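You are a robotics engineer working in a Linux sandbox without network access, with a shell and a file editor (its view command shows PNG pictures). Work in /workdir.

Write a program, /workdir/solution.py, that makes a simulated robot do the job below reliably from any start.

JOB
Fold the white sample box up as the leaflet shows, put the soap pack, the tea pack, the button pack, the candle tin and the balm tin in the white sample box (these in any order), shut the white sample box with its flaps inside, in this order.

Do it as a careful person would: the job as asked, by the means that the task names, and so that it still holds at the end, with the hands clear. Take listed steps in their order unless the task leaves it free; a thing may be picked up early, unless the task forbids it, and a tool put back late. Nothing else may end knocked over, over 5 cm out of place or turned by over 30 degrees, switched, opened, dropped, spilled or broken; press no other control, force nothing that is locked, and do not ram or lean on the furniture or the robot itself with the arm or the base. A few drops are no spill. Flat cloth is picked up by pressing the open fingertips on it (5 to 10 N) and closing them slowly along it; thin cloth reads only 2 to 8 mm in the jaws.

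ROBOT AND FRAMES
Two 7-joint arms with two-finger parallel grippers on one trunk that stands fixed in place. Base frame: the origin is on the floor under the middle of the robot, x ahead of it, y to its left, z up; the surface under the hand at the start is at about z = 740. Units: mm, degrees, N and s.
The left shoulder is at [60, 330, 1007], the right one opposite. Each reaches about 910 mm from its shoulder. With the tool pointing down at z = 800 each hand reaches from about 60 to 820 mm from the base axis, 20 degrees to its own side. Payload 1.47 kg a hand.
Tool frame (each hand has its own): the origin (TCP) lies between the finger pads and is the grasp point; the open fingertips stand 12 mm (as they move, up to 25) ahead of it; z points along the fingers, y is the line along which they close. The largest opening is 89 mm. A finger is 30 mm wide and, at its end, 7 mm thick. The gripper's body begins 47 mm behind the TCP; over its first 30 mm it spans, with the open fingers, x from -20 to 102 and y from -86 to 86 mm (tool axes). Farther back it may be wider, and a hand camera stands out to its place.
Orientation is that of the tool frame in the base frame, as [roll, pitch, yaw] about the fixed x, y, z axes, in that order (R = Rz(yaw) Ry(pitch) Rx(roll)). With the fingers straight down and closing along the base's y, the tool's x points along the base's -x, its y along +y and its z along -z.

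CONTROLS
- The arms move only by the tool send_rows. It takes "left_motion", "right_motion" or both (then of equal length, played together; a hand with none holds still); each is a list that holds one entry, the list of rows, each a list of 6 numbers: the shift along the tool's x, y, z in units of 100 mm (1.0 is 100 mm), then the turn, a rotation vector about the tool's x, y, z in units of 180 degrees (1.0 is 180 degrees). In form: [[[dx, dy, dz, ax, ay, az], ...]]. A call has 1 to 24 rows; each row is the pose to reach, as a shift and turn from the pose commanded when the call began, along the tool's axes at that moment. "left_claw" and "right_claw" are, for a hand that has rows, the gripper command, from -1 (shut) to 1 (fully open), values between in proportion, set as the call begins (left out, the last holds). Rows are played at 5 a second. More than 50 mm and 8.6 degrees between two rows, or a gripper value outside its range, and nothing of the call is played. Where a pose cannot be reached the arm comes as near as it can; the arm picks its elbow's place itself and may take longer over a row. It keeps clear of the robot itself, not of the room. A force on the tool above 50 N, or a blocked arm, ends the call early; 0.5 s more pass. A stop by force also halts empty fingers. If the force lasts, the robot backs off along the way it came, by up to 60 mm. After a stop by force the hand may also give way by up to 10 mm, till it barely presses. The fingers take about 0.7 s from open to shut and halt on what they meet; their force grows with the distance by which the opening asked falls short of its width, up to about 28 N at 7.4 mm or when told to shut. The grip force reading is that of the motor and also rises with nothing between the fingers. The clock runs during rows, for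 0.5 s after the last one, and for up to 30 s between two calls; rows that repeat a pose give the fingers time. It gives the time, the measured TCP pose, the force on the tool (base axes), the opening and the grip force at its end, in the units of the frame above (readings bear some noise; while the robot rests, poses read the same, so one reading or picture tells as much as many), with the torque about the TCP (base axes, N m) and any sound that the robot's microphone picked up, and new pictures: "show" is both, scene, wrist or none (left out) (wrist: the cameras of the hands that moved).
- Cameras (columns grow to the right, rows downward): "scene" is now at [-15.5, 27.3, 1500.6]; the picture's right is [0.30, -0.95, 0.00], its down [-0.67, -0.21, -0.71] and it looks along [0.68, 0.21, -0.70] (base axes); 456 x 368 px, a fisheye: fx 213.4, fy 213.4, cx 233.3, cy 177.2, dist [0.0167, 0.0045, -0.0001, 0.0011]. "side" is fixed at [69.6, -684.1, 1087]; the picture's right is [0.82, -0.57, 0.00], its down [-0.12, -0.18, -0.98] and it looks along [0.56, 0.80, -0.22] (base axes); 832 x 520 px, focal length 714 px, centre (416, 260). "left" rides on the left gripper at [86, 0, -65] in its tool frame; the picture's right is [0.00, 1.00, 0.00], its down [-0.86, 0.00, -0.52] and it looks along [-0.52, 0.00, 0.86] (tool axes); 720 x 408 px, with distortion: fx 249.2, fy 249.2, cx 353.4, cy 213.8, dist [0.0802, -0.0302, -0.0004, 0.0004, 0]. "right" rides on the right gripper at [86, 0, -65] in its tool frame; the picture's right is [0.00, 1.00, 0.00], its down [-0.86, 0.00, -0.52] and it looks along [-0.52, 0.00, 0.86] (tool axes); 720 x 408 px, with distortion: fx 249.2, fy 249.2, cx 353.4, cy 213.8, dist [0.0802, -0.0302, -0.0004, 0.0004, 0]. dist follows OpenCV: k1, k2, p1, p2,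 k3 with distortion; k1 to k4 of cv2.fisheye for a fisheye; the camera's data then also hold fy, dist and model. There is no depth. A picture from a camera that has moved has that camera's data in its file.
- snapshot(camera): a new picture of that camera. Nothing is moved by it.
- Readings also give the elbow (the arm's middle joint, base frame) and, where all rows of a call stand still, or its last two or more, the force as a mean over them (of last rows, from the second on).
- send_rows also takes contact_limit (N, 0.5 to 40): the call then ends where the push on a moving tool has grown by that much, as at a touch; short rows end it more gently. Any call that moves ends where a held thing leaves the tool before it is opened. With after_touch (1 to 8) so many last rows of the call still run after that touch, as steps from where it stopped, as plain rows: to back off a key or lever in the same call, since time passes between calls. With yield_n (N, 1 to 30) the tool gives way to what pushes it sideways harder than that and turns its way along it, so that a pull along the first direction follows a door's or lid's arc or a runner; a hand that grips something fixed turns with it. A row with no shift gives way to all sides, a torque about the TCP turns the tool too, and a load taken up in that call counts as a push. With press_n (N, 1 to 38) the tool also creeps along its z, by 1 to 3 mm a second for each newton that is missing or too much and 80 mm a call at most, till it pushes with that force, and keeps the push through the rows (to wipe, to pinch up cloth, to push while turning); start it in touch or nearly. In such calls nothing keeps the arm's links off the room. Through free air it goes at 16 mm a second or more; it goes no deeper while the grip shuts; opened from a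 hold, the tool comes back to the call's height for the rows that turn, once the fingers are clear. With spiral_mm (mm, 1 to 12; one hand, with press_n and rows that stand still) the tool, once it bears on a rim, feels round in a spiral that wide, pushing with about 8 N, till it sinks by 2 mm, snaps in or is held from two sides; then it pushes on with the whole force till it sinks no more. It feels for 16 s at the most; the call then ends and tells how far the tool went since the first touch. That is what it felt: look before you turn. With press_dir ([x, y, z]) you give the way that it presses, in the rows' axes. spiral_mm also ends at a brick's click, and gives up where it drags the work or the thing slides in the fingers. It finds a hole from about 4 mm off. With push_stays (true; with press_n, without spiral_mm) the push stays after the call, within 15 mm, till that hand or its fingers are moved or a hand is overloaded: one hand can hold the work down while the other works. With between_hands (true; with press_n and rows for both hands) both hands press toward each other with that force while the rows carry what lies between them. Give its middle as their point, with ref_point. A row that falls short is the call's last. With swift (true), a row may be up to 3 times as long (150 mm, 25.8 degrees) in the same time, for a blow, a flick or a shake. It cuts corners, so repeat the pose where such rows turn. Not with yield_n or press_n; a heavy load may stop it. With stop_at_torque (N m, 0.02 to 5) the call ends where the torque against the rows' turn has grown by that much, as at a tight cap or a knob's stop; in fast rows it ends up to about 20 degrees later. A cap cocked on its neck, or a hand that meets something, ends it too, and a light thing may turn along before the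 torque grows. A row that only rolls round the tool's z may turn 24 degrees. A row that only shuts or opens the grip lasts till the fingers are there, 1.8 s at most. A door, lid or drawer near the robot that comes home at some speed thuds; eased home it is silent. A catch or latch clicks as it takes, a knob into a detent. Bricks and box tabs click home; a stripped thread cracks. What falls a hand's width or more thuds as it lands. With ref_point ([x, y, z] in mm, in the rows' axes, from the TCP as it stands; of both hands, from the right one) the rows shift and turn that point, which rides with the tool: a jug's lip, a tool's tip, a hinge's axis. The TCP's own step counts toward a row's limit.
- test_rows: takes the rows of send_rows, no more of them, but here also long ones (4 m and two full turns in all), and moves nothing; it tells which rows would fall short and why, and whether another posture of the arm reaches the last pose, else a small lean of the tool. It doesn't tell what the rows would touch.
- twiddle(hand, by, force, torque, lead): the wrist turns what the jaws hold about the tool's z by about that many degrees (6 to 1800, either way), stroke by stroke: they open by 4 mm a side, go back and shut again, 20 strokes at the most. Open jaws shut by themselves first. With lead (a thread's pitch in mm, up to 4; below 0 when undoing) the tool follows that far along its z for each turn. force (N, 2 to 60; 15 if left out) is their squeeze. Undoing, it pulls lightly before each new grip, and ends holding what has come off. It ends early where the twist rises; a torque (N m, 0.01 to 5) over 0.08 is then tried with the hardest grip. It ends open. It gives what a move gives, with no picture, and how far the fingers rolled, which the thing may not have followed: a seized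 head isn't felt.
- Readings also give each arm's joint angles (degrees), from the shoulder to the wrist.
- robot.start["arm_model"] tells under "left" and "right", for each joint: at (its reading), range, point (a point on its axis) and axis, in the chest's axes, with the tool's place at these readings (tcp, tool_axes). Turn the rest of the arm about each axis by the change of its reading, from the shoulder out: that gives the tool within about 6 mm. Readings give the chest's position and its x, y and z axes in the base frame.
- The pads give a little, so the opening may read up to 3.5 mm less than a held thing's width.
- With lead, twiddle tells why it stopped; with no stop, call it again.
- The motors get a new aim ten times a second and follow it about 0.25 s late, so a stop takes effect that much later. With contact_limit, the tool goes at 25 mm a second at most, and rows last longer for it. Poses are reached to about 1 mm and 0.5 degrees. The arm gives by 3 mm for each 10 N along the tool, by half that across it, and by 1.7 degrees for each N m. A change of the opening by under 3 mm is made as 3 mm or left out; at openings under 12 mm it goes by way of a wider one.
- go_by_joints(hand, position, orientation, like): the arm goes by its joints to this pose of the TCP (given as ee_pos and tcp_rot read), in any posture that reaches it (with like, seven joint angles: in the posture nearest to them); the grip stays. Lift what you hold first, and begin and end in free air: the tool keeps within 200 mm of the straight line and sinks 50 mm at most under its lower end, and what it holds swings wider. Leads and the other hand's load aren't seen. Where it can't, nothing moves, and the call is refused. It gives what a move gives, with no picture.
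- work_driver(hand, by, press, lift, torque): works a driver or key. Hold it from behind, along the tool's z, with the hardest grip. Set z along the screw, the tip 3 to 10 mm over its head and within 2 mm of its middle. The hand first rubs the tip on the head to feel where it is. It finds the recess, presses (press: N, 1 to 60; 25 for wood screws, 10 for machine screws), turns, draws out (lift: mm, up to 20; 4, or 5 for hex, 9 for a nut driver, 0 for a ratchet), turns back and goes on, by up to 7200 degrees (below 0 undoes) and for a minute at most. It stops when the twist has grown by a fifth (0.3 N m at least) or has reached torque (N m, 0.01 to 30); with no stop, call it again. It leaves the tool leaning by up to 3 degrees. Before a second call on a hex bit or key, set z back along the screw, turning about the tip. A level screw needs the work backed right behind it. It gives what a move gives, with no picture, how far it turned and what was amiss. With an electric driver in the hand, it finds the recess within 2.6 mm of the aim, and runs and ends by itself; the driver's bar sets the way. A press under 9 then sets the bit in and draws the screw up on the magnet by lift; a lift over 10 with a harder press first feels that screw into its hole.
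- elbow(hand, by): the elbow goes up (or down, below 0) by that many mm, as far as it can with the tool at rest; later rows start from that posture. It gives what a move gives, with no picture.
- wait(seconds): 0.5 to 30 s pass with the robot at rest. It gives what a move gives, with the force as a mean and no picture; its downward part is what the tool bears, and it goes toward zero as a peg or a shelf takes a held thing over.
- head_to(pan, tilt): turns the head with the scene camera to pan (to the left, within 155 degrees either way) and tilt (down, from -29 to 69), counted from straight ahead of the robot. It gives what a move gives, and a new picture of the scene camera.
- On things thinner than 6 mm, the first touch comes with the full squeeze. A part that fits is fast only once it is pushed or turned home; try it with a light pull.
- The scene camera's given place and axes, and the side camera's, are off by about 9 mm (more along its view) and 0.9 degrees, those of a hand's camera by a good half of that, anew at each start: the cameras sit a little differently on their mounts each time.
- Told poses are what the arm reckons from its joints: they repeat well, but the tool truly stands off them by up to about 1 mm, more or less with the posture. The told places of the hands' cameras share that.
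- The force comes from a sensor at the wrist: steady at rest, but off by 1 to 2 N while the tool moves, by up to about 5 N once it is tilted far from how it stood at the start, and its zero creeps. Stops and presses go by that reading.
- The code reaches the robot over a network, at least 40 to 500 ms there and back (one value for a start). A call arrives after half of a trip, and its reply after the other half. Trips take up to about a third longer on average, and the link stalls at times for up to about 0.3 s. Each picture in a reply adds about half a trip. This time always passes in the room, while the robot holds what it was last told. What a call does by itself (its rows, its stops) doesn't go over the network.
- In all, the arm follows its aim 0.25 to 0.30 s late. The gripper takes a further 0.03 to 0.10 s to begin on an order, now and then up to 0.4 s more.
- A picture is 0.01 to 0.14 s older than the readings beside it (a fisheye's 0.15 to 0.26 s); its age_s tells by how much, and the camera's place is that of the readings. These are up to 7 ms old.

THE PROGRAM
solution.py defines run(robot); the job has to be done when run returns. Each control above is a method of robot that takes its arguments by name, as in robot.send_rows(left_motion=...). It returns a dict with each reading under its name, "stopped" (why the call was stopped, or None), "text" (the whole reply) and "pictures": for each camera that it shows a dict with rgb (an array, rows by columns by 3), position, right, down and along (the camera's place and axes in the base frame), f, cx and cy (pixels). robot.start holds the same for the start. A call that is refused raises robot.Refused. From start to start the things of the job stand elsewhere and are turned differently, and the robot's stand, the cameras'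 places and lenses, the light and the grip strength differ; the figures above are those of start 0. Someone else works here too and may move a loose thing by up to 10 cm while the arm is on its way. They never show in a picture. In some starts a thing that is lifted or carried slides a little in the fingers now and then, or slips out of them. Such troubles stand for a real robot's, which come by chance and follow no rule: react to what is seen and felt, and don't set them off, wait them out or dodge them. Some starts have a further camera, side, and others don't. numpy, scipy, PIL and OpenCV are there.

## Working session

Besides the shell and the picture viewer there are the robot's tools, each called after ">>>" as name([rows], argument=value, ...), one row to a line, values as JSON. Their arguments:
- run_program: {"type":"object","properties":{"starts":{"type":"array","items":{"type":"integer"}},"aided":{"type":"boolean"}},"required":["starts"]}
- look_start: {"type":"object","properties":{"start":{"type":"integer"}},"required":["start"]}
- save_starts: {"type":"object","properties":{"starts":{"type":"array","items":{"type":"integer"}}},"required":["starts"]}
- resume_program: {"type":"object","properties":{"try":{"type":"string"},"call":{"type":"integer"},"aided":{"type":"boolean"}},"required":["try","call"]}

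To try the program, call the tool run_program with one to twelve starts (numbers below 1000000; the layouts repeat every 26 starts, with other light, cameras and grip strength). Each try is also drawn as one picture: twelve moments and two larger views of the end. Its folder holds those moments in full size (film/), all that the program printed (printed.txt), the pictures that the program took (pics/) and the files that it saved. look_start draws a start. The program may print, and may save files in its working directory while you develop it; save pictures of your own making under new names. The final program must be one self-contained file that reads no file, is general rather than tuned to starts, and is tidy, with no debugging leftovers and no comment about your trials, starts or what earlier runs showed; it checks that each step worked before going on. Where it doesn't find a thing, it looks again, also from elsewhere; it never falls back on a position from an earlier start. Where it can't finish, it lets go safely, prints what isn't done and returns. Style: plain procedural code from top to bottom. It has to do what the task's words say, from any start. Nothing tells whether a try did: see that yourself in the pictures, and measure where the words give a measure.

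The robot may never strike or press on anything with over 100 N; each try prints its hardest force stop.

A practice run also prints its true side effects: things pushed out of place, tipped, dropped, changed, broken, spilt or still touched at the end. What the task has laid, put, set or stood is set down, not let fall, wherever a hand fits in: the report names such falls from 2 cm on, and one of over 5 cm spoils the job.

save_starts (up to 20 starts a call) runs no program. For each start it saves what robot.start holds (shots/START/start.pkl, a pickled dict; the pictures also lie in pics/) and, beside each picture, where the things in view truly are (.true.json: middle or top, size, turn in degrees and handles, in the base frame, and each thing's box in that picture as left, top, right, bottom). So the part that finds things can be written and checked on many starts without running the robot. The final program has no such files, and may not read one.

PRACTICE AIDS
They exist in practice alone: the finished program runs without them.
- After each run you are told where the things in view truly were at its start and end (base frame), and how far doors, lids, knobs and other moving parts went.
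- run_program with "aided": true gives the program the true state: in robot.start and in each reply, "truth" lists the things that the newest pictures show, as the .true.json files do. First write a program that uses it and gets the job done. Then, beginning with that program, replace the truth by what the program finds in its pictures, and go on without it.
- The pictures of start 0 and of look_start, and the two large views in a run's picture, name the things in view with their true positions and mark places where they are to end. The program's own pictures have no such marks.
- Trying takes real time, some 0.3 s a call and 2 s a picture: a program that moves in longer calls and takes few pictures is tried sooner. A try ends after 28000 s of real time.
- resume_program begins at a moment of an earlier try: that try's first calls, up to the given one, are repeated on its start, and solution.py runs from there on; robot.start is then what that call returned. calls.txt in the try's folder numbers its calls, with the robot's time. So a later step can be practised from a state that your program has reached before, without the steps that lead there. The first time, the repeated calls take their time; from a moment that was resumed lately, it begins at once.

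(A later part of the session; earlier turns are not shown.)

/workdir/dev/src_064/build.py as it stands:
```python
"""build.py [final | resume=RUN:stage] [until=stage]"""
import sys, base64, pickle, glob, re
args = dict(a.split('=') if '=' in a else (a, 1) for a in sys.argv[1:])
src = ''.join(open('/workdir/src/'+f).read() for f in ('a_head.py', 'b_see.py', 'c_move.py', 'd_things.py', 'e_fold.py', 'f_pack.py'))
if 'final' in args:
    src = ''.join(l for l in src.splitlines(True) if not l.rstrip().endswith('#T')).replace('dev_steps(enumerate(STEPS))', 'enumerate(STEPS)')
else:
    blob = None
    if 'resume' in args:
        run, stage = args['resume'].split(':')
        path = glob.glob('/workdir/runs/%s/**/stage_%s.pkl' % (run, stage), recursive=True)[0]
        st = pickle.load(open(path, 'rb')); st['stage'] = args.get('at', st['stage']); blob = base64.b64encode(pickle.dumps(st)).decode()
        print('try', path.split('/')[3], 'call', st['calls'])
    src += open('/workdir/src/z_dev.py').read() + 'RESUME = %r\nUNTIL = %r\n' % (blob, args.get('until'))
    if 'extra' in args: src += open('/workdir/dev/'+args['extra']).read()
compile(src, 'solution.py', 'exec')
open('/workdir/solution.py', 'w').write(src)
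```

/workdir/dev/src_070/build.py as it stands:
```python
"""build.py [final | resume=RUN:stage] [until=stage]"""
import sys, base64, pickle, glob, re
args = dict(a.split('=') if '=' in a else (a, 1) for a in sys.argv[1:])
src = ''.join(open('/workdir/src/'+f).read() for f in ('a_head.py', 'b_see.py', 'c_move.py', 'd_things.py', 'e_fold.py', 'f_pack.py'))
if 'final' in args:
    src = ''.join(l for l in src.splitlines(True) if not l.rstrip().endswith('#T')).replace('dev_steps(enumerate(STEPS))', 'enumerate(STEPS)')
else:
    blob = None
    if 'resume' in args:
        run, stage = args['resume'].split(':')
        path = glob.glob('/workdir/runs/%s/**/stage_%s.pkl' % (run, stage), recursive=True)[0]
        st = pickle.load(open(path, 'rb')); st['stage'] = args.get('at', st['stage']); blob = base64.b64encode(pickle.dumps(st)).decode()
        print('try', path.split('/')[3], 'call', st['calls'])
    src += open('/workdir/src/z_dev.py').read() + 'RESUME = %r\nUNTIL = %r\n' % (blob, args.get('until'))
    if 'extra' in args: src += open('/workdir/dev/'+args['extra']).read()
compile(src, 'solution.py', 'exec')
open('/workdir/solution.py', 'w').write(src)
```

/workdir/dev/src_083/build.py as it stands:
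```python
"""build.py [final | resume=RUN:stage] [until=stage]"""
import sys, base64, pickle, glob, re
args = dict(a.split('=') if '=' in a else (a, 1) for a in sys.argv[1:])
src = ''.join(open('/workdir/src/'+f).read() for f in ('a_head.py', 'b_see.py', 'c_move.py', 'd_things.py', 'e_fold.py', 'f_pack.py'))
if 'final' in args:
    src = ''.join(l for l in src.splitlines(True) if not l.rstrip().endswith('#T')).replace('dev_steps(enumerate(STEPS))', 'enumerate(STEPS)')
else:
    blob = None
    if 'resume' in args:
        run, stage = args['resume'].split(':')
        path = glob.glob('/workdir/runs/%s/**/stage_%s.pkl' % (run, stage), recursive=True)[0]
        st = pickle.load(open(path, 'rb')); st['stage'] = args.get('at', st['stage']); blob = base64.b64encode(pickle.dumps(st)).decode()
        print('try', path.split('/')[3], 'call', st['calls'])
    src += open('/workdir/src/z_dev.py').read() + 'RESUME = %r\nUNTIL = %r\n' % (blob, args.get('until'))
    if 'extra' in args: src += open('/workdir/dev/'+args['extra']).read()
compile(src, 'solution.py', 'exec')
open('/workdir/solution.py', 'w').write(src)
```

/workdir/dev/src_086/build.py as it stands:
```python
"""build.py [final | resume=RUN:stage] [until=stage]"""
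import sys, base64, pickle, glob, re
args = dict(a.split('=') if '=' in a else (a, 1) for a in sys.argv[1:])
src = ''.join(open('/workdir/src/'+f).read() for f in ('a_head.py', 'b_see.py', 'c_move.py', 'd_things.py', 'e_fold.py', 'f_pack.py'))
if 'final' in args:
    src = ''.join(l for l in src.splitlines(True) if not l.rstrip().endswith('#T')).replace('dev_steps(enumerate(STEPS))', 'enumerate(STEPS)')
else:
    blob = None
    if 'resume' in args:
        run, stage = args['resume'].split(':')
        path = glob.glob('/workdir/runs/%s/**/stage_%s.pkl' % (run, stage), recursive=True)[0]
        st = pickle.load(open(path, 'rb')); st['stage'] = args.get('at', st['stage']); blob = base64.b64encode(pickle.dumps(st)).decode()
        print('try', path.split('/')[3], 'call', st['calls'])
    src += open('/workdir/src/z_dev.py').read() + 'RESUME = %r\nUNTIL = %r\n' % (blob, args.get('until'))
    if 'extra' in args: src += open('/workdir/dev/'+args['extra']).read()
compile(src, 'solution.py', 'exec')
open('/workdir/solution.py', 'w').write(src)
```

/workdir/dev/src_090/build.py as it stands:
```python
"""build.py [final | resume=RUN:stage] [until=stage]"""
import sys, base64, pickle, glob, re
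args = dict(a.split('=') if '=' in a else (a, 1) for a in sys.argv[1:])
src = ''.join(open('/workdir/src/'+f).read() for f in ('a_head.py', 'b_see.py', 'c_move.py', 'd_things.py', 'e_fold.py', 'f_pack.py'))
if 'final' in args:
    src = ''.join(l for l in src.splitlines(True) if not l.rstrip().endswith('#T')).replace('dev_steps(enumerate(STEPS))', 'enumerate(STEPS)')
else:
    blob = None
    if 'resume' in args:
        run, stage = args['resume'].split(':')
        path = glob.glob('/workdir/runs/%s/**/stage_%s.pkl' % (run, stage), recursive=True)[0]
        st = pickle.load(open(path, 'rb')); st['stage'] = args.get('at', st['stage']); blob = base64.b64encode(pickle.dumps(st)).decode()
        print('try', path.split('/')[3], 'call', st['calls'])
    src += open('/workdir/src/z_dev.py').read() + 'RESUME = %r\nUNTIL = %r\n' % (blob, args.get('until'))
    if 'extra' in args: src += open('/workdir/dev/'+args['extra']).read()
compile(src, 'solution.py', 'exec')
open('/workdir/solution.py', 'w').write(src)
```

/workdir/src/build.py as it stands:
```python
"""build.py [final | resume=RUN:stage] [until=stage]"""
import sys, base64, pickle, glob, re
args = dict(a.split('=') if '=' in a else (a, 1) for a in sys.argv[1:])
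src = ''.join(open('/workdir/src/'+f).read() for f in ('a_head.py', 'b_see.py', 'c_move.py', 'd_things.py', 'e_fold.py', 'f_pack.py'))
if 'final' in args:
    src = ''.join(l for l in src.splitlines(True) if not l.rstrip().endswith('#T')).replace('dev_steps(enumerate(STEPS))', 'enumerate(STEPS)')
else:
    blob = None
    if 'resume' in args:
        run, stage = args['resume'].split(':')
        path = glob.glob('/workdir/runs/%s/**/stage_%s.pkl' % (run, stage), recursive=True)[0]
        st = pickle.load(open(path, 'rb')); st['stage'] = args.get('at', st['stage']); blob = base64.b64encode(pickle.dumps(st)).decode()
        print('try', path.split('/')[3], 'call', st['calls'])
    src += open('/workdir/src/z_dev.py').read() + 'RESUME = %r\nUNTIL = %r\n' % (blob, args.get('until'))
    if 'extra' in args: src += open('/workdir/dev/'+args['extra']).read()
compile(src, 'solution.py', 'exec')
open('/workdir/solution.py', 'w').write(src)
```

```bash
cd /workdir/src; python3 build.py final; cd ..; awk 'length>120' solution.py; grep -n "trace\|dev_\|#T\|open(\|pickle\|truth" solution.py; python3 -m pyflakes solution.py 2>&1 | head; wc -l solution.py; cp solution.py /tmp/final_111.py; rm -rf dev/src_111; cp -r src dev/src_111; md5sum solution.py
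```

```text
python3.13: No module named pyflakes
1726 solution.py
926a0e1f0d8cd1d0bd485a0b0aec74f1  solution.py
```

>>> run_program(starts=[106,107,108,109,110,111,112,113,114,115,116,117])

```text
start 106: the program ran to its end; ended at 1180 s after 514 calls; force stops 0; side effects: none; picture: runs/111_start106/film.png
truly, at the start (base frame, mm): white sample box middle [526.0, 308.0, 741.0], turned 76.0 degrees; soap pack middle [533.0, 99.0, 749.0], turned 114.0 degrees; white sample box inside top [524.0, 308.0, 743.0], turned 76.0 degrees; tea pack middle [625.0, -1.0, 749.0], turned -108.0 degrees; button pack middle [730.0, 57.0, 748.0], turned 46.0 degrees; candle tin middle [731.0, -41.0, 749.0], turned 116.0 degrees; balm tin middle [840.0, -19.0, 749.0], turned 24.0 degrees; white sample box left back ear middle [400.0, 222.0, 741.0], turned to 0.0 degrees (shut 90.0, open 0.0); white sample box left lid wing middle [303.0, 257.0, 741.0], turned to 0.0 degrees (shut 90.0, open 0.0); white sample box back wall middle [426.0, 332.0, 741.0], turned to -0.0 degrees (shut 90.0, open 0.0); white sample box lid middle [330.0, 355.0, 741.0], turned to -0.0 degrees (shut 90.0, open 0.0); white sample box left side middle [499.0, 198.0, 741.0], turned to -0.0 degrees (shut 90.0, open 0.0); white sample box lid flap middle [240.0, 377.0, 741.0], turned to -0.0 degrees (shut 90.0, open 0.0); white sample box right back ear middle [453.0, 442.0, 741.0], turned to 0.0 degrees (shut 90.0, open 0.0); white sample box right lid wing middle [351.0, 455.0, 741.0], turned to 0.0 degrees (shut 90.0, open 0.0); white sample box left front ear middle [599.0, 174.0, 741.0], turned to -0.0 degrees (shut 90.0, open 0.0)
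truly, at the end (base frame, mm): white sample box middle [471.0, -136.0, 741.0], turned 1.0 degrees; soap pack middle [416.0, -161.0, 752.0], turned 91.0 degrees; white sample box inside top [471.0, -134.0, 743.0], turned 1.0 degrees; tea pack middle [525.0, -155.0, 752.0], turned 91.0 degrees; button pack middle [468.0, -158.0, 751.0], turned 1.0 degrees; candle tin middle [437.0, -99.0, 752.0], turned 82.0 degrees; balm tin middle [503.0, -97.0, 752.0], turned 3.0 degrees; white sample box wall top middle [473.0, -209.0, 795.0], turned to 89.5 degrees (shut 90.0, open 0.0); white sample box right front ear middle [530.0, -208.0, 768.0], turned to 89.6 degrees (shut 90.0, open 0.0); white sample box front wall middle [473.0, -212.0, 768.0], turned to 89.5 degrees (shut 90.0, open 0.0); white sample box lid flap middle [473.0, -201.0, 772.0], turned to 87.1 degrees (shut 90.0, open 0.0); white sample box inner wall middle [473.0, -205.0, 768.0], turned to 89.7 degrees (shut 90.0, open 0.0); white sample box left front ear middle [415.0, -210.0, 768.0], turned to 89.6 degrees (shut 90.0, open 0.0); white sample box lid middle [471.0, -129.0, 794.0], turned to 92.6 degrees (shut 90.0, open 0.0); white sample box right lid wing middle [553.0, -130.0, 774.0], turned to 91.0 degrees (shut 90.0, open 0.0); white sample box right side middle [558.0, -134.0, 768.0], turned to 89.5 degrees (shut 90.0, open 0.0)
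truly, parts that move: white sample box left back ear turns from 90 (shut) to 0 (open) degrees: 0 at the start, -27.9 to 151 on the way, 89.5 at the end; white sample box left lid wing turns from 90 (shut) to 0 (open) degrees: 0 at the start, 0 to 148.3 on the way, 88.2 at the end; white sample box back wall turns from 90 (shut) to 0 (open) degrees: -0 at the start, -0.4 to 90.5 on the way, 87.6 at the end; white sample box lid turns from 90 (shut) to 0 (open) degrees: -0 at the start, -0.4 to 92.6 on the way, 92.6 at the end; white sample box left side turns from 90 (shut) to 0 (open) degrees: -0 at the start, -0 to 146.7 on the way, 89.5 at the end; white sample box lid flap turns from 90 (shut) to 0 (open) degrees: -0 at the start, -0 to 130.3 on the way, 87.1 at the end; white sample box right back ear turns from 90 (shut) to 0 (open) degrees: 0 at the start, -27.9 to 152.1 on the way, 89.5 at the end; white sample box right lid wing turns from 90 (shut) to 0 (open) degrees: 0 at the start, 0 to 152.9 on the way, 91 at the end
The box is folded, packed and shut.

start 107: the program ran to its end; ended at 988 s after 502 calls; force stops 0; side effects: none; picture: runs/111_start107/film.png
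truly, at the start (base frame, mm): white sample box middle [539.0, 283.0, 741.0], turned 17.0 degrees; soap pack middle [488.0, -35.0, 749.0], turned 130.0 degrees; white sample box inside top [539.0, 285.0, 743.0], turned 17.0 degrees; tea pack middle [567.0, 32.0, 749.0], turned 94.0 degrees; button pack middle [523.0, -159.0, 748.0], turned -22.0 degrees; candle tin middle [724.0, 69.0, 749.0], turned 140.0 degrees; balm tin middle [640.0, -55.0, 749.0], turned -164.0 degrees; white sample box left side middle [431.0, 251.0, 741.0], turned to -0.0 degrees (shut 90.0, open 0.0); white sample box left back ear middle [402.0, 349.0, 741.0], turned to 0.0 degrees (shut 90.0, open 0.0); white sample box back wall middle [510.0, 382.0, 741.0], turned to -0.0 degrees (shut 90.0, open 0.0); white sample box left front ear middle [460.0, 153.0, 741.0], turned to -0.0 degrees (shut 90.0, open 0.0); white sample box front wall middle [569.0, 184.0, 741.0], turned to -0.0 degrees (shut 90.0, open 0.0); white sample box left lid wing middle [383.0, 450.0, 741.0], turned to 0.0 degrees (shut 90.0, open 0.0); white sample box lid middle [482.0, 476.0, 741.0], turned to 0.0 degrees (shut 90.0, open 0.0); white sample box wall top middle [577.0, 155.0, 741.0], turned to -0.0 degrees (shut 90.0, open 0.0); white sample box right side middle [648.0, 315.0, 741.0], turned to -0.0 degrees (shut 90.0, open 0.0)
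truly, at the end (base frame, mm): white sample box middle [468.0, -137.0, 741.0], turned 0.0 degrees; soap pack middle [412.0, -163.0, 752.0], turned 89.0 degrees; white sample box inside top [468.0, -136.0, 743.0], turned 0.0 degrees; tea pack middle [520.0, -163.0, 752.0], turned 89.0 degrees; button pack middle [463.0, -160.0, 751.0], turned 0.0 degrees; candle tin middle [435.0, -98.0, 752.0], turned 109.0 degrees; balm tin middle [500.0, -100.0, 752.0], turned 170.0 degrees; white sample box wall top middle [468.0, -211.0, 795.0], turned to 88.8 degrees (shut 90.0, open 0.0); white sample box right front ear middle [525.0, -211.0, 768.0], turned to 89.6 degrees (shut 90.0, open 0.0); white sample box front wall middle [468.0, -214.0, 768.0], turned to 89.5 degrees (shut 90.0, open 0.0); white sample box inner wall middle [468.0, -207.0, 769.0], turned to 90.4 degrees (shut 90.0, open 0.0); white sample box lid flap middle [468.0, -204.0, 766.0], turned to 87.3 degrees (shut 90.0, open 0.0); white sample box lid middle [468.0, -132.0, 791.0], turned to 92.9 degrees (shut 90.0, open 0.0); white sample box left front ear middle [411.0, -211.0, 768.0], turned to 89.6 degrees (shut 90.0, open 0.0); white sample box right lid wing middle [550.0, -134.0, 771.0], turned to 90.4 degrees (shut 90.0, open 0.0); white sample box right side middle [555.0, -137.0, 768.0], turned to 89.5 degrees (shut 90.0, open 0.0)
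truly, parts that move: white sample box left side turns from 90 (shut) to 0 (open) degrees: -0 at the start, -0 to 148.4 on the way, 89.5 at the end; white sample box left back ear turns from 90 (shut) to 0 (open) degrees: 0 at the start, -35 to 152.7 on the way, 89.6 at the end; white sample box back wall turns from 90 (shut) to 0 (open) degrees: -0 at the start, -0.2 to 90.5 on the way, 89.7 at the end; white sample box left front ear turns from 90 (shut) to 0 (open) degrees: -0 at the start, -35 to 150.2 on the way, 89.6 at the end; white sample box front wall turns from 90 (shut) to 0 (open) degrees: -0 at the start, -0 to 90 on the way, 89.5 at the end; white sample box left lid wing turns from 90 (shut) to 0 (open) degrees: 0 at the start, 0 to 148.2 on the way, 88.1 at the end; white sample box lid turns from 90 (shut) to 0 (open) degrees: 0 at the start, -0.4 to 92.9 on the way, 92.9 at the end; white sample box wall top turns from 90 (shut) to 0 (open) degrees: -0 at the start, -0 to 97 on the way, 88.8 at the end
The box is folded, packed and shut.

start 108: the program ran to its end; ended at 996 s after 513 calls; force stops 0; side effects: none; picture: runs/111_start108/film.png
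truly, at the start (base frame, mm): white sample box middle [613.0, 259.0, 741.0], turned -2.0 degrees; soap pack middle [567.0, -116.0, 749.0], turned -28.0 degrees; white sample box inside top [613.0, 260.0, 743.0], turned -2.0 degrees; tea pack middle [455.0, -172.0, 749.0], turned 81.0 degrees; button pack middle [583.0, -210.0, 748.0], turned -110.0 degrees; candle tin middle [657.0, -116.0, 749.0], turned 23.0 degrees; balm tin middle [656.0, -7.0, 749.0], turned 13.0 degrees; white sample box left front ear middle [497.0, 159.0, 741.0], turned to -0.0 degrees (shut 90.0, open 0.0); white sample box left side middle [500.0, 262.0, 741.0], turned to -0.0 degrees (shut 90.0, open 0.0); white sample box front wall middle [610.0, 156.0, 741.0], turned to -0.0 degrees (shut 90.0, open 0.0); white sample box wall top middle [609.0, 126.0, 741.0], turned to -0.0 degrees (shut 90.0, open 0.0); white sample box inner wall middle [608.0, 96.0, 741.0], turned to -0.0 degrees (shut 90.0, open 0.0); white sample box left back ear middle [503.0, 364.0, 741.0], turned to 0.0 degrees (shut 90.0, open 0.0); white sample box back wall middle [616.0, 362.0, 741.0], turned to -0.0 degrees (shut 90.0, open 0.0); white sample box right front ear middle [723.0, 153.0, 741.0], turned to -0.0 degrees (shut 90.0, open 0.0); white sample box right side middle [726.0, 256.0, 741.0], turned to -0.0 degrees (shut 90.0, open 0.0)
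truly, at the end (base frame, mm): white sample box middle [469.0, -140.0, 741.0], turned 1.0 degrees; soap pack middle [413.0, -164.0, 752.0], turned -90.0 degrees; white sample box inside top [469.0, -139.0, 743.0], turned 1.0 degrees; tea pack middle [522.0, -164.0, 752.0], turned 91.0 degrees; button pack middle [464.0, -164.0, 751.0], turned -180.0 degrees; candle tin middle [435.0, -105.0, 752.0], turned -4.0 degrees; balm tin middle [501.0, -103.0, 752.0], turned -24.0 degrees; white sample box wall top middle [470.0, -214.0, 795.0], turned to 89.1 degrees (shut 90.0, open 0.0); white sample box right front ear middle [527.0, -213.0, 768.0], turned to 89.6 degrees (shut 90.0, open 0.0); white sample box front wall middle [470.0, -217.0, 768.0], turned to 89.5 degrees (shut 90.0, open 0.0); white sample box lid flap middle [470.0, -205.0, 771.0], turned to 87.0 degrees (shut 90.0, open 0.0); white sample box inner wall middle [470.0, -210.0, 768.0], turned to 90.2 degrees (shut 90.0, open 0.0); white sample box lid middle [469.0, -133.0, 794.0], turned to 92.8 degrees (shut 90.0, open 0.0); white sample box left front ear middle [413.0, -214.0, 768.0], turned to 89.6 degrees (shut 90.0, open 0.0); white sample box right lid wing middle [551.0, -136.0, 774.0], turned to 90.8 degrees (shut 90.0, open 0.0); white sample box right side middle [556.0, -139.0, 768.0], turned to 89.8 degrees (shut 90.0, open 0.0)
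truly, parts that move: white sample box left front ear turns from 90 (shut) to 0 (open) degrees: -0 at the start, -27.9 to 152.5 on the way, 89.6 at the end; white sample box left side turns from 90 (shut) to 0 (open) degrees: -0 at the start, -0 to 146.7 on the way, 89.5 at the end; white sample box front wall turns from 90 (shut) to 0 (open) degrees: -0 at the start, -0.1 to 90 on the way, 89.5 at the end; white sample box wall top turns from 90 (shut) to 0 (open) degrees: -0 at the start, -0 to 97.2 on the way, 89.1 at the end; white sample box inner wall turns from 90 (shut) to 0 (open) degrees: -0 at the start, -0 to 109.5 on the way, 90.2 at the end; white sample box left back ear turns from 90 (shut) to 0 (open) degrees: 0 at the start, -27.9 to 152.5 on the way, 89.5 at the end; white sample box back wall turns from 90 (shut) to 0 (open) degrees: -0 at the start, -0.3 to 90.5 on the way, 87.6 at the end; white sample box right front ear turns from 90 (shut) to 0 (open) degrees: -0 at the start, -45.6 to 152 on the way, 89.6 at the end
The box is folded, packed and shut.

start 109: the program ran to its end; ended at 1082 s after 534 calls; force stops 0; side effects: none; picture: runs/111_start109/film.png
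truly, at the start (base frame, mm): white sample box middle [531.0, 154.0, 741.0], turned 108.0 degrees; soap pack middle [646.0, -57.0, 749.0], turned -172.0 degrees; white sample box inside top [530.0, 153.0, 743.0], turned 108.0 degrees; tea pack middle [596.0, -143.0, 749.0], turned 158.0 degrees; button pack middle [511.0, -82.0, 748.0], turned -158.0 degrees; candle tin middle [501.0, -165.0, 749.0], turned -128.0 degrees; balm tin middle [681.0, -164.0, 749.0], turned 131.0 degrees; white sample box back wall middle [433.0, 121.0, 741.0], turned to -0.0 degrees (shut 90.0, open 0.0); white sample box right back ear middle [398.0, 229.0, 741.0], turned to 0.0 degrees (shut 90.0, open 0.0); white sample box right side middle [496.0, 261.0, 741.0], turned to -0.0 degrees (shut 90.0, open 0.0); white sample box lid middle [340.0, 91.0, 741.0], turned to 0.0 degrees (shut 90.0, open 0.0); white sample box right lid wing middle [305.0, 187.0, 741.0], turned to 0.0 degrees (shut 90.0, open 0.0); white sample box left back ear middle [470.0, 14.0, 741.0], turned to 0.0 degrees (shut 90.0, open 0.0); white sample box left side middle [567.0, 46.0, 741.0], turned to -0.0 degrees (shut 90.0, open 0.0); white sample box left lid wing middle [369.0, -7.0, 741.0], turned to 0.0 degrees (shut 90.0, open 0.0); white sample box front wall middle [629.0, 186.0, 741.0], turned to -0.0 degrees (shut 90.0, open 0.0)
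truly, at the end (base frame, mm): white sample box middle [468.0, -133.0, 741.0], turned 1.0 degrees; soap pack middle [413.0, -157.0, 752.0], turned 91.0 degrees; white sample box inside top [468.0, -132.0, 743.0], turned 1.0 degrees; tea pack middle [521.0, -155.0, 752.0], turned 92.0 degrees; button pack middle [464.0, -155.0, 751.0], turned -179.0 degrees; candle tin middle [433.0, -97.0, 752.0], turned -159.0 degrees; balm tin middle [499.0, -95.0, 752.0], turned 115.0 degrees; white sample box wall top middle [469.0, -207.0, 794.0], turned to 91.7 degrees (shut 90.0, open 0.0); white sample box right front ear middle [527.0, -206.0, 768.0], turned to 89.6 degrees (shut 90.0, open 0.0); white sample box front wall middle [469.0, -210.0, 768.0], turned to 89.5 degrees (shut 90.0, open 0.0); white sample box inner wall middle [469.0, -203.0, 768.0], turned to 87.5 degrees (shut 90.0, open 0.0); white sample box lid flap middle [469.0, -199.0, 766.0], turned to 87.2 degrees (shut 90.0, open 0.0); white sample box left front ear middle [412.0, -208.0, 768.0], turned to 89.6 degrees (shut 90.0, open 0.0); white sample box lid middle [468.0, -128.0, 791.0], turned to 92.9 degrees (shut 90.0, open 0.0); white sample box right lid wing middle [550.0, -129.0, 771.0], turned to 90.5 degrees (shut 90.0, open 0.0); white sample box right side middle [555.0, -132.0, 768.0], turned to 89.6 degrees (shut 90.0, open 0.0)
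truly, parts that move: white sample box back wall turns from 90 (shut) to 0 (open) degrees: -0 at the start, -0.4 to 90.5 on the way, 89.6 at the end; white sample box right back ear turns from 90 (shut) to 0 (open) degrees: 0 at the start, -37.3 to 151.3 on the way, 89.6 at the end; white sample box right side turns from 90 (shut) to 0 (open) degrees: -0 at the start, -0 to 149.1 on the way, 89.6 at the end; white sample box lid turns from 90 (shut) to 0 (open) degrees: 0 at the start, -0.3 to 92.9 on the way, 92.9 at the end; white sample box right lid wing turns from 90 (shut) to 0 (open) degrees: 0 at the start, 0 to 152 on the way, 90.5 at the end; white sample box left back ear turns from 90 (shut) to 0 (open) degrees: 0 at the start, -27.9 to 152.2 on the way, 89.6 at the end; white sample box left side turns from 90 (shut) to 0 (open) degrees: -0 at the start, -0 to 146.8 on the way, 89.4 at the end; white sample box left lid wing turns from 90 (shut) to 0 (open) degrees: 0 at the start, 0 to 147.8 on the way, 88 at the end
The box is folded, packed and shut.

start 110: the program ran to its end; ended at 1160 s after 507 calls; force stops 1, the hardest at 50 N; side effects: none; picture: runs/111_start110/film.png
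truly, at the start (base frame, mm): white sample box middle [603.0, 156.0, 741.0], turned -3.0 degrees; soap pack middle [458.0, -56.0, 749.0], turned -125.0 degrees; white sample box inside top [603.0, 157.0, 743.0], turned -3.0 degrees; tea pack middle [448.0, -176.0, 749.0], turned 64.0 degrees; button pack middle [740.0, -81.0, 748.0], turned -57.0 degrees; candle tin middle [592.0, -233.0, 749.0], turned 3.0 degrees; balm tin middle [584.0, -97.0, 749.0], turned -87.0 degrees; white sample box back wall middle [610.0, 259.0, 741.0], turned to -0.0 degrees (shut 90.0, open 0.0); white sample box left back ear middle [497.0, 265.0, 741.0], turned to 0.0 degrees (shut 90.0, open 0.0); white sample box left side middle [490.0, 163.0, 741.0], turned to -0.0 degrees (shut 90.0, open 0.0); white sample box right back ear middle [722.0, 251.0, 741.0], turned to 0.0 degrees (shut 90.0, open 0.0); white sample box lid middle [616.0, 357.0, 741.0], turned to 0.0 degrees (shut 90.0, open 0.0); white sample box right side middle [716.0, 149.0, 741.0], turned to -0.0 degrees (shut 90.0, open 0.0); white sample box left lid wing middle [514.0, 366.0, 741.0], turned to 0.0 degrees (shut 90.0, open 0.0); white sample box front wall middle [597.0, 53.0, 741.0], turned to -0.0 degrees (shut 90.0, open 0.0); white sample box right lid wing middle [718.0, 354.0, 741.0], turned to 0.0 degrees (shut 90.0, open 0.0)
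truly, at the end (base frame, mm): white sample box middle [461.0, -129.0, 741.0], turned 0.0 degrees; soap pack middle [404.0, -151.0, 752.0], turned 90.0 degrees; white sample box inside top [461.0, -127.0, 743.0], turned 0.0 degrees; tea pack middle [513.0, -150.0, 752.0], turned -90.0 degrees; button pack middle [455.0, -152.0, 751.0], turned 0.0 degrees; candle tin middle [425.0, -91.0, 752.0], turned -11.0 degrees; balm tin middle [492.0, -92.0, 752.0], turned -125.0 degrees; white sample box wall top middle [461.0, -203.0, 794.0], turned to 91.0 degrees (shut 90.0, open 0.0); white sample box right front ear middle [518.0, -202.0, 768.0], turned to 89.6 degrees (shut 90.0, open 0.0); white sample box front wall middle [461.0, -206.0, 768.0], turned to 89.5 degrees (shut 90.0, open 0.0); white sample box inner wall middle [461.0, -199.0, 768.0], turned to 88.3 degrees (shut 90.0, open 0.0); white sample box lid flap middle [461.0, -195.0, 766.0], turned to 87.3 degrees (shut 90.0, open 0.0); white sample box left front ear middle [403.0, -202.0, 768.0], turned to 89.6 degrees (shut 90.0, open 0.0); white sample box lid middle [461.0, -124.0, 791.0], turned to 92.8 degrees (shut 90.0, open 0.0); white sample box right lid wing middle [543.0, -126.0, 771.0], turned to 89.2 degrees (shut 90.0, open 0.0); white sample box right side middle [547.0, -129.0, 768.0], turned to 89.5 degrees (shut 90.0, open 0.0)
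truly, parts that move: white sample box back wall turns from 90 (shut) to 0 (open) degrees: -0 at the start, -0.2 to 90.5 on the way, 89.8 at the end; white sample box left back ear turns from 90 (shut) to 0 (open) degrees: 0 at the start, -33.3 to 153.5 on the way, 89.6 at the end; white sample box left side turns from 90 (shut) to 0 (open) degrees: -0 at the start, -0 to 148.1 on the way, 89.5 at the end; white sample box right back ear turns from 90 (shut) to 0 (open) degrees: 0 at the start, -34.4 to 152.2 on the way, 89.6 at the end; white sample box lid turns from 90 (shut) to 0 (open) degrees: 0 at the start, -0.5 to 92.8 on the way, 92.8 at the end; white sample box right side turns from 90 (shut) to 0 (open) degrees: -0 at the start, -0 to 148.4 on the way, 89.5 at the end; white sample box left lid wing turns from 90 (shut) to 0 (open) degrees: 0 at the start, 0 to 150.1 on the way, 89.3 at the end; white sample box front wall turns from 90 (shut) to 0 (open) degrees: -0 at the start, -0 to 90.5 on the way, 89.5 at the end
Trouble: a hand ran into something
The box is folded, packed and shut.

start 111: the program ran to its end; ended at 951 s after 502 calls; force stops 0; side effects: none; picture: runs/111_start111/film.png
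truly, at the start (base frame, mm): white sample box middle [595.0, 222.0, 741.0], turned 11.0 degrees; soap pack middle [522.0, -216.0, 749.0], turned -23.0 degrees; white sample box inside top [595.0, 224.0, 743.0], turned 11.0 degrees; tea pack middle [744.0, -138.0, 749.0], turned 117.0 degrees; button pack middle [601.0, -28.0, 748.0], turned -116.0 degrees; candle tin middle [718.0, -13.0, 749.0], turned -86.0 degrees; balm tin middle [634.0, -198.0, 749.0], turned -6.0 degrees; white sample box left side middle [484.0, 200.0, 741.0], turned to -0.0 degrees (shut 90.0, open 0.0); white sample box left back ear middle [464.0, 301.0, 741.0], turned to 0.0 degrees (shut 90.0, open 0.0); white sample box left front ear middle [504.0, 100.0, 741.0], turned to -0.0 degrees (shut 90.0, open 0.0); white sample box back wall middle [575.0, 323.0, 741.0], turned to -0.0 degrees (shut 90.0, open 0.0); white sample box left lid wing middle [455.0, 403.0, 741.0], turned to 0.0 degrees (shut 90.0, open 0.0); white sample box front wall middle [615.0, 121.0, 741.0], turned to -0.0 degrees (shut 90.0, open 0.0); white sample box wall top middle [621.0, 91.0, 741.0], turned to -0.0 degrees (shut 90.0, open 0.0); white sample box inner wall middle [627.0, 63.0, 741.0], turned to -0.0 degrees (shut 90.0, open 0.0); white sample box lid middle [556.0, 420.0, 741.0], turned to 0.0 degrees (shut 90.0, open 0.0)
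truly, at the end (base frame, mm): white sample box middle [467.0, -137.0, 741.0], turned 0.0 degrees; soap pack middle [412.0, -159.0, 752.0], turned -90.0 degrees; white sample box inside top [467.0, -135.0, 743.0], turned 0.0 degrees; tea pack middle [520.0, -159.0, 752.0], turned 90.0 degrees; button pack middle [464.0, -158.0, 751.0], turned 179.0 degrees; candle tin middle [434.0, -100.0, 752.0], turned -127.0 degrees; balm tin middle [499.0, -100.0, 752.0], turned -37.0 degrees; white sample box wall top middle [467.0, -210.0, 795.0], turned to 90.2 degrees (shut 90.0, open 0.0); white sample box right front ear middle [525.0, -210.0, 768.0], turned to 89.6 degrees (shut 90.0, open 0.0); white sample box front wall middle [467.0, -214.0, 768.0], turned to 89.5 degrees (shut 90.0, open 0.0); white sample box inner wall middle [467.0, -206.0, 768.0], turned to 89.1 degrees (shut 90.0, open 0.0); white sample box lid flap middle [467.0, -203.0, 766.0], turned to 87.4 degrees (shut 90.0, open 0.0); white sample box lid middle [467.0, -132.0, 791.0], turned to 92.7 degrees (shut 90.0, open 0.0); white sample box left front ear middle [410.0, -210.0, 768.0], turned to 89.6 degrees (shut 90.0, open 0.0); white sample box right lid wing middle [549.0, -134.0, 771.0], turned to 89.3 degrees (shut 90.0, open 0.0); white sample box right side middle [554.0, -137.0, 768.0], turned to 89.5 degrees (shut 90.0, open 0.0)
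truly, parts that move: white sample box left side turns from 90 (shut) to 0 (open) degrees: -0 at the start, -0 to 146.7 on the way, 89.5 at the end; white sample box left back ear turns from 90 (shut) to 0 (open) degrees: 0 at the start, -27.9 to 152.7 on the way, 89.6 at the end; white sample box left front ear turns from 90 (shut) to 0 (open) degrees: -0 at the start, -27.9 to 150.2 on the way, 89.6 at the end; white sample box back wall turns from 90 (shut) to 0 (open) degrees: -0 at the start, -0.2 to 90.5 on the way, 89.8 at the end; white sample box left lid wing turns from 90 (shut) to 0 (open) degrees: 0 at the start, 0 to 149.2 on the way, 88.5 at the end; white sample box front wall turns from 90 (shut) to 0 (open) degrees: -0 at the start, -0 to 90 on the way, 89.5 at the end; white sample box wall top turns from 90 (shut) to 0 (open) degrees: -0 at the start, -0 to 97.2 on the way, 90.2 at the end; white sample box inner wall turns from 90 (shut) to 0 (open) degrees: -0 at the start, -0 to 109.4 on the way, 89.1 at the end
The box is folded, packed and shut.

start 112: the program ran to its end; ended at 1082 s after 520 calls; force stops 0; side effects: none; picture: runs/111_start112/film.png
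truly, at the start (base frame, mm): white sample box middle [548.0, 175.0, 741.0], turned 103.0 degrees; soap pack middle [593.0, -64.0, 749.0], turned 115.0 degrees; white sample box inside top [546.0, 175.0, 743.0], turned 103.0 degrees; tea pack middle [664.0, -14.0, 749.0], turned 91.0 degrees; button pack middle [688.0, -111.0, 748.0], turned 172.0 degrees; candle tin middle [647.0, -259.0, 749.0], turned -101.0 degrees; balm tin middle [572.0, -194.0, 749.0], turned 14.0 degrees; white sample box back wall middle [448.0, 151.0, 741.0], turned to -0.0 degrees (shut 90.0, open 0.0); white sample box left back ear middle [475.0, 41.0, 741.0], turned to 0.0 degrees (shut 90.0, open 0.0); white sample box lid middle [352.0, 128.0, 741.0], turned to 0.0 degrees (shut 90.0, open 0.0); white sample box left lid wing middle [373.0, 28.0, 741.0], turned to 0.0 degrees (shut 90.0, open 0.0); white sample box right back ear middle [422.0, 261.0, 741.0], turned to 0.0 degrees (shut 90.0, open 0.0); white sample box left side middle [575.0, 65.0, 741.0], turned to -0.0 degrees (shut 90.0, open 0.0); white sample box right lid wing middle [325.0, 227.0, 741.0], turned to 0.0 degrees (shut 90.0, open 0.0); white sample box right side middle [522.0, 285.0, 741.0], turned to -0.0 degrees (shut 90.0, open 0.0); white sample box lid flap middle [262.0, 106.0, 741.0], turned to 0.0 degrees (shut 90.0, open 0.0)
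truly, at the end (base frame, mm): white sample box middle [469.0, -136.0, 741.0], turned 1.0 degrees; soap pack middle [414.0, -161.0, 752.0], turned 90.0 degrees; white sample box inside top [469.0, -134.0, 743.0], turned 1.0 degrees; tea pack middle [522.0, -159.0, 752.0], turned 90.0 degrees; button pack middle [465.0, -158.0, 751.0], turned -179.0 degrees; candle tin middle [436.0, -100.0, 752.0], turned -118.0 degrees; balm tin middle [501.0, -98.0, 752.0], turned -3.0 degrees; white sample box wall top middle [470.0, -209.0, 795.0], turned to 89.8 degrees (shut 90.0, open 0.0); white sample box right front ear middle [527.0, -208.0, 768.0], turned to 89.6 degrees (shut 90.0, open 0.0); white sample box front wall middle [470.0, -212.0, 768.0], turned to 89.5 degrees (shut 90.0, open 0.0); white sample box lid flap middle [470.0, -201.0, 772.0], turned to 87.1 degrees (shut 90.0, open 0.0); white sample box inner wall middle [470.0, -205.0, 768.0], turned to 89.4 degrees (shut 90.0, open 0.0); white sample box lid middle [469.0, -128.0, 794.0], turned to 92.6 degrees (shut 90.0, open 0.0); white sample box left front ear middle [412.0, -210.0, 768.0], turned to 89.6 degrees (shut 90.0, open 0.0); white sample box right lid wing middle [551.0, -131.0, 774.0], turned to 89.5 degrees (shut 90.0, open 0.0); white sample box right side middle [556.0, -135.0, 768.0], turned to 89.5 degrees (shut 90.0, open 0.0)
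truly, parts that move: white sample box back wall turns from 90 (shut) to 0 (open) degrees: -0 at the start, -0.2 to 90.5 on the way, 87.6 at the end; white sample box left back ear turns from 90 (shut) to 0 (open) degrees: 0 at the start, -27.3 to 152.2 on the way, 89.5 at the end; white sample box lid turns from 90 (shut) to 0 (open) degrees: 0 at the start, -0.4 to 92.6 on the way, 92.6 at the end; white sample box left lid wing turns from 90 (shut) to 0 (open) degrees: 0 at the start, 0 to 147.9 on the way, 88 at the end; white sample box right back ear turns from 90 (shut) to 0 (open) degrees: 0 at the start, -27.9 to 151.1 on the way, 89.5 at the end; white sample box left side turns from 90 (shut) to 0 (open) degrees: -0 at the start, -0 to 146 on the way, 89.5 at the end; white sample box right lid wing turns from 90 (shut) to 0 (open) degrees: 0 at the start, 0 to 150.5 on the way, 89.5 at the end; white sample box right side turns from 90 (shut) to 0 (open) degrees: -0 at the start, -0 to 146.8 on the way, 89.5 at the end
The box is folded, packed and shut.

start 113: the program ran to its end; ended at 997 s after 487 calls; force stops 0; side effects: none; picture: runs/111_start113/film.png
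truly, at the start (base frame, mm): white sample box middle [518.0, 163.0, 741.0], turned 64.0 degrees; soap pack middle [719.0, -222.0, 749.0], turned 110.0 degrees; white sample box inside top [516.0, 164.0, 743.0], turned 64.0 degrees; tea pack middle [461.0, -155.0, 749.0], turned 119.0 degrees; button pack middle [798.0, -128.0, 748.0], turned 56.0 degrees; candle tin middle [672.0, -130.0, 749.0], turned -166.0 degrees; balm tin middle [550.0, -227.0, 749.0], turned 48.0 degrees; white sample box back wall middle [425.0, 208.0, 741.0], turned to -0.0 degrees (shut 90.0, open 0.0); white sample box left back ear middle [376.0, 106.0, 741.0], turned to 0.0 degrees (shut 90.0, open 0.0); white sample box left side middle [468.0, 61.0, 741.0], turned to -0.0 degrees (shut 90.0, open 0.0); white sample box lid middle [337.0, 250.0, 741.0], turned to 0.0 degrees (shut 90.0, open 0.0); white sample box left lid wing middle [289.0, 160.0, 741.0], turned to 0.0 degrees (shut 90.0, open 0.0); white sample box front wall middle [611.0, 118.0, 741.0], turned to -0.0 degrees (shut 90.0, open 0.0); white sample box left front ear middle [561.0, 16.0, 741.0], turned to -0.0 degrees (shut 90.0, open 0.0); white sample box right back ear middle [475.0, 309.0, 741.0], turned to 0.0 degrees (shut 90.0, open 0.0); white sample box right side middle [567.0, 265.0, 741.0], turned to -0.0 degrees (shut 90.0, open 0.0)
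truly, at the end (base frame, mm): white sample box middle [468.0, -135.0, 741.0], turned 1.0 degrees; soap pack middle [413.0, -159.0, 752.0], turned 92.0 degrees; white sample box inside top [468.0, -134.0, 743.0], turned 1.0 degrees; tea pack middle [521.0, -154.0, 752.0], turned 92.0 degrees; button pack middle [465.0, -155.0, 751.0], turned 2.0 degrees; candle tin middle [435.0, -101.0, 752.0], turned 173.0 degrees; balm tin middle [497.0, -97.0, 752.0], turned 35.0 degrees; white sample box wall top middle [469.0, -209.0, 795.0], turned to 89.6 degrees (shut 90.0, open 0.0); white sample box right front ear middle [526.0, -207.0, 768.0], turned to 89.6 degrees (shut 90.0, open 0.0); white sample box front wall middle [469.0, -212.0, 768.0], turned to 89.5 degrees (shut 90.0, open 0.0); white sample box lid flap middle [469.0, -201.0, 772.0], turned to 88.9 degrees (shut 90.0, open 0.0); white sample box inner wall middle [469.0, -205.0, 768.0], turned to 89.6 degrees (shut 90.0, open 0.0); white sample box lid middle [468.0, -129.0, 794.0], turned to 91.1 degrees (shut 90.0, open 0.0); white sample box left front ear middle [412.0, -210.0, 768.0], turned to 89.6 degrees (shut 90.0, open 0.0); white sample box right lid wing middle [550.0, -131.0, 774.0], turned to 88.1 degrees (shut 90.0, open 0.0); white sample box right side middle [554.0, -133.0, 768.0], turned to 89.9 degrees (shut 90.0, open 0.0)
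truly, parts that move: white sample box back wall turns from 90 (shut) to 0 (open) degrees: -0 at the start, -0.2 to 90.5 on the way, 89.1 at the end; white sample box left back ear turns from 90 (shut) to 0 (open) degrees: 0 at the start, -24.1 to 150.6 on the way, 89.5 at the end; white sample box left side turns from 90 (shut) to 0 (open) degrees: -0 at the start, -0 to 144.9 on the way, 89.3 at the end; white sample box lid turns from 90 (shut) to 0 (open) degrees: 0 at the start, -0.4 to 91.1 on the way, 91.1 at the end; white sample box left lid wing turns from 90 (shut) to 0 (open) degrees: 0 at the start, 0 to 146 on the way, 88 at the end; white sample box front wall turns from 90 (shut) to 0 (open) degrees: -0 at the start, -0 to 89.9 on the way, 89.5 at the end; white sample box left front ear turns from 90 (shut) to 0 (open) degrees: -0 at the start, -24.1 to 150.9 on the way, 89.6 at the end; white sample box right back ear turns from 90 (shut) to 0 (open) degrees: 0 at the start, -47.2 to 153.8 on the way, 90 at the end
The box is folded, packed and shut.

start 114: the program ran to its end; ended at 1121 s after 500 calls; force stops 0; side effects: none; picture: runs/111_start114/film.png
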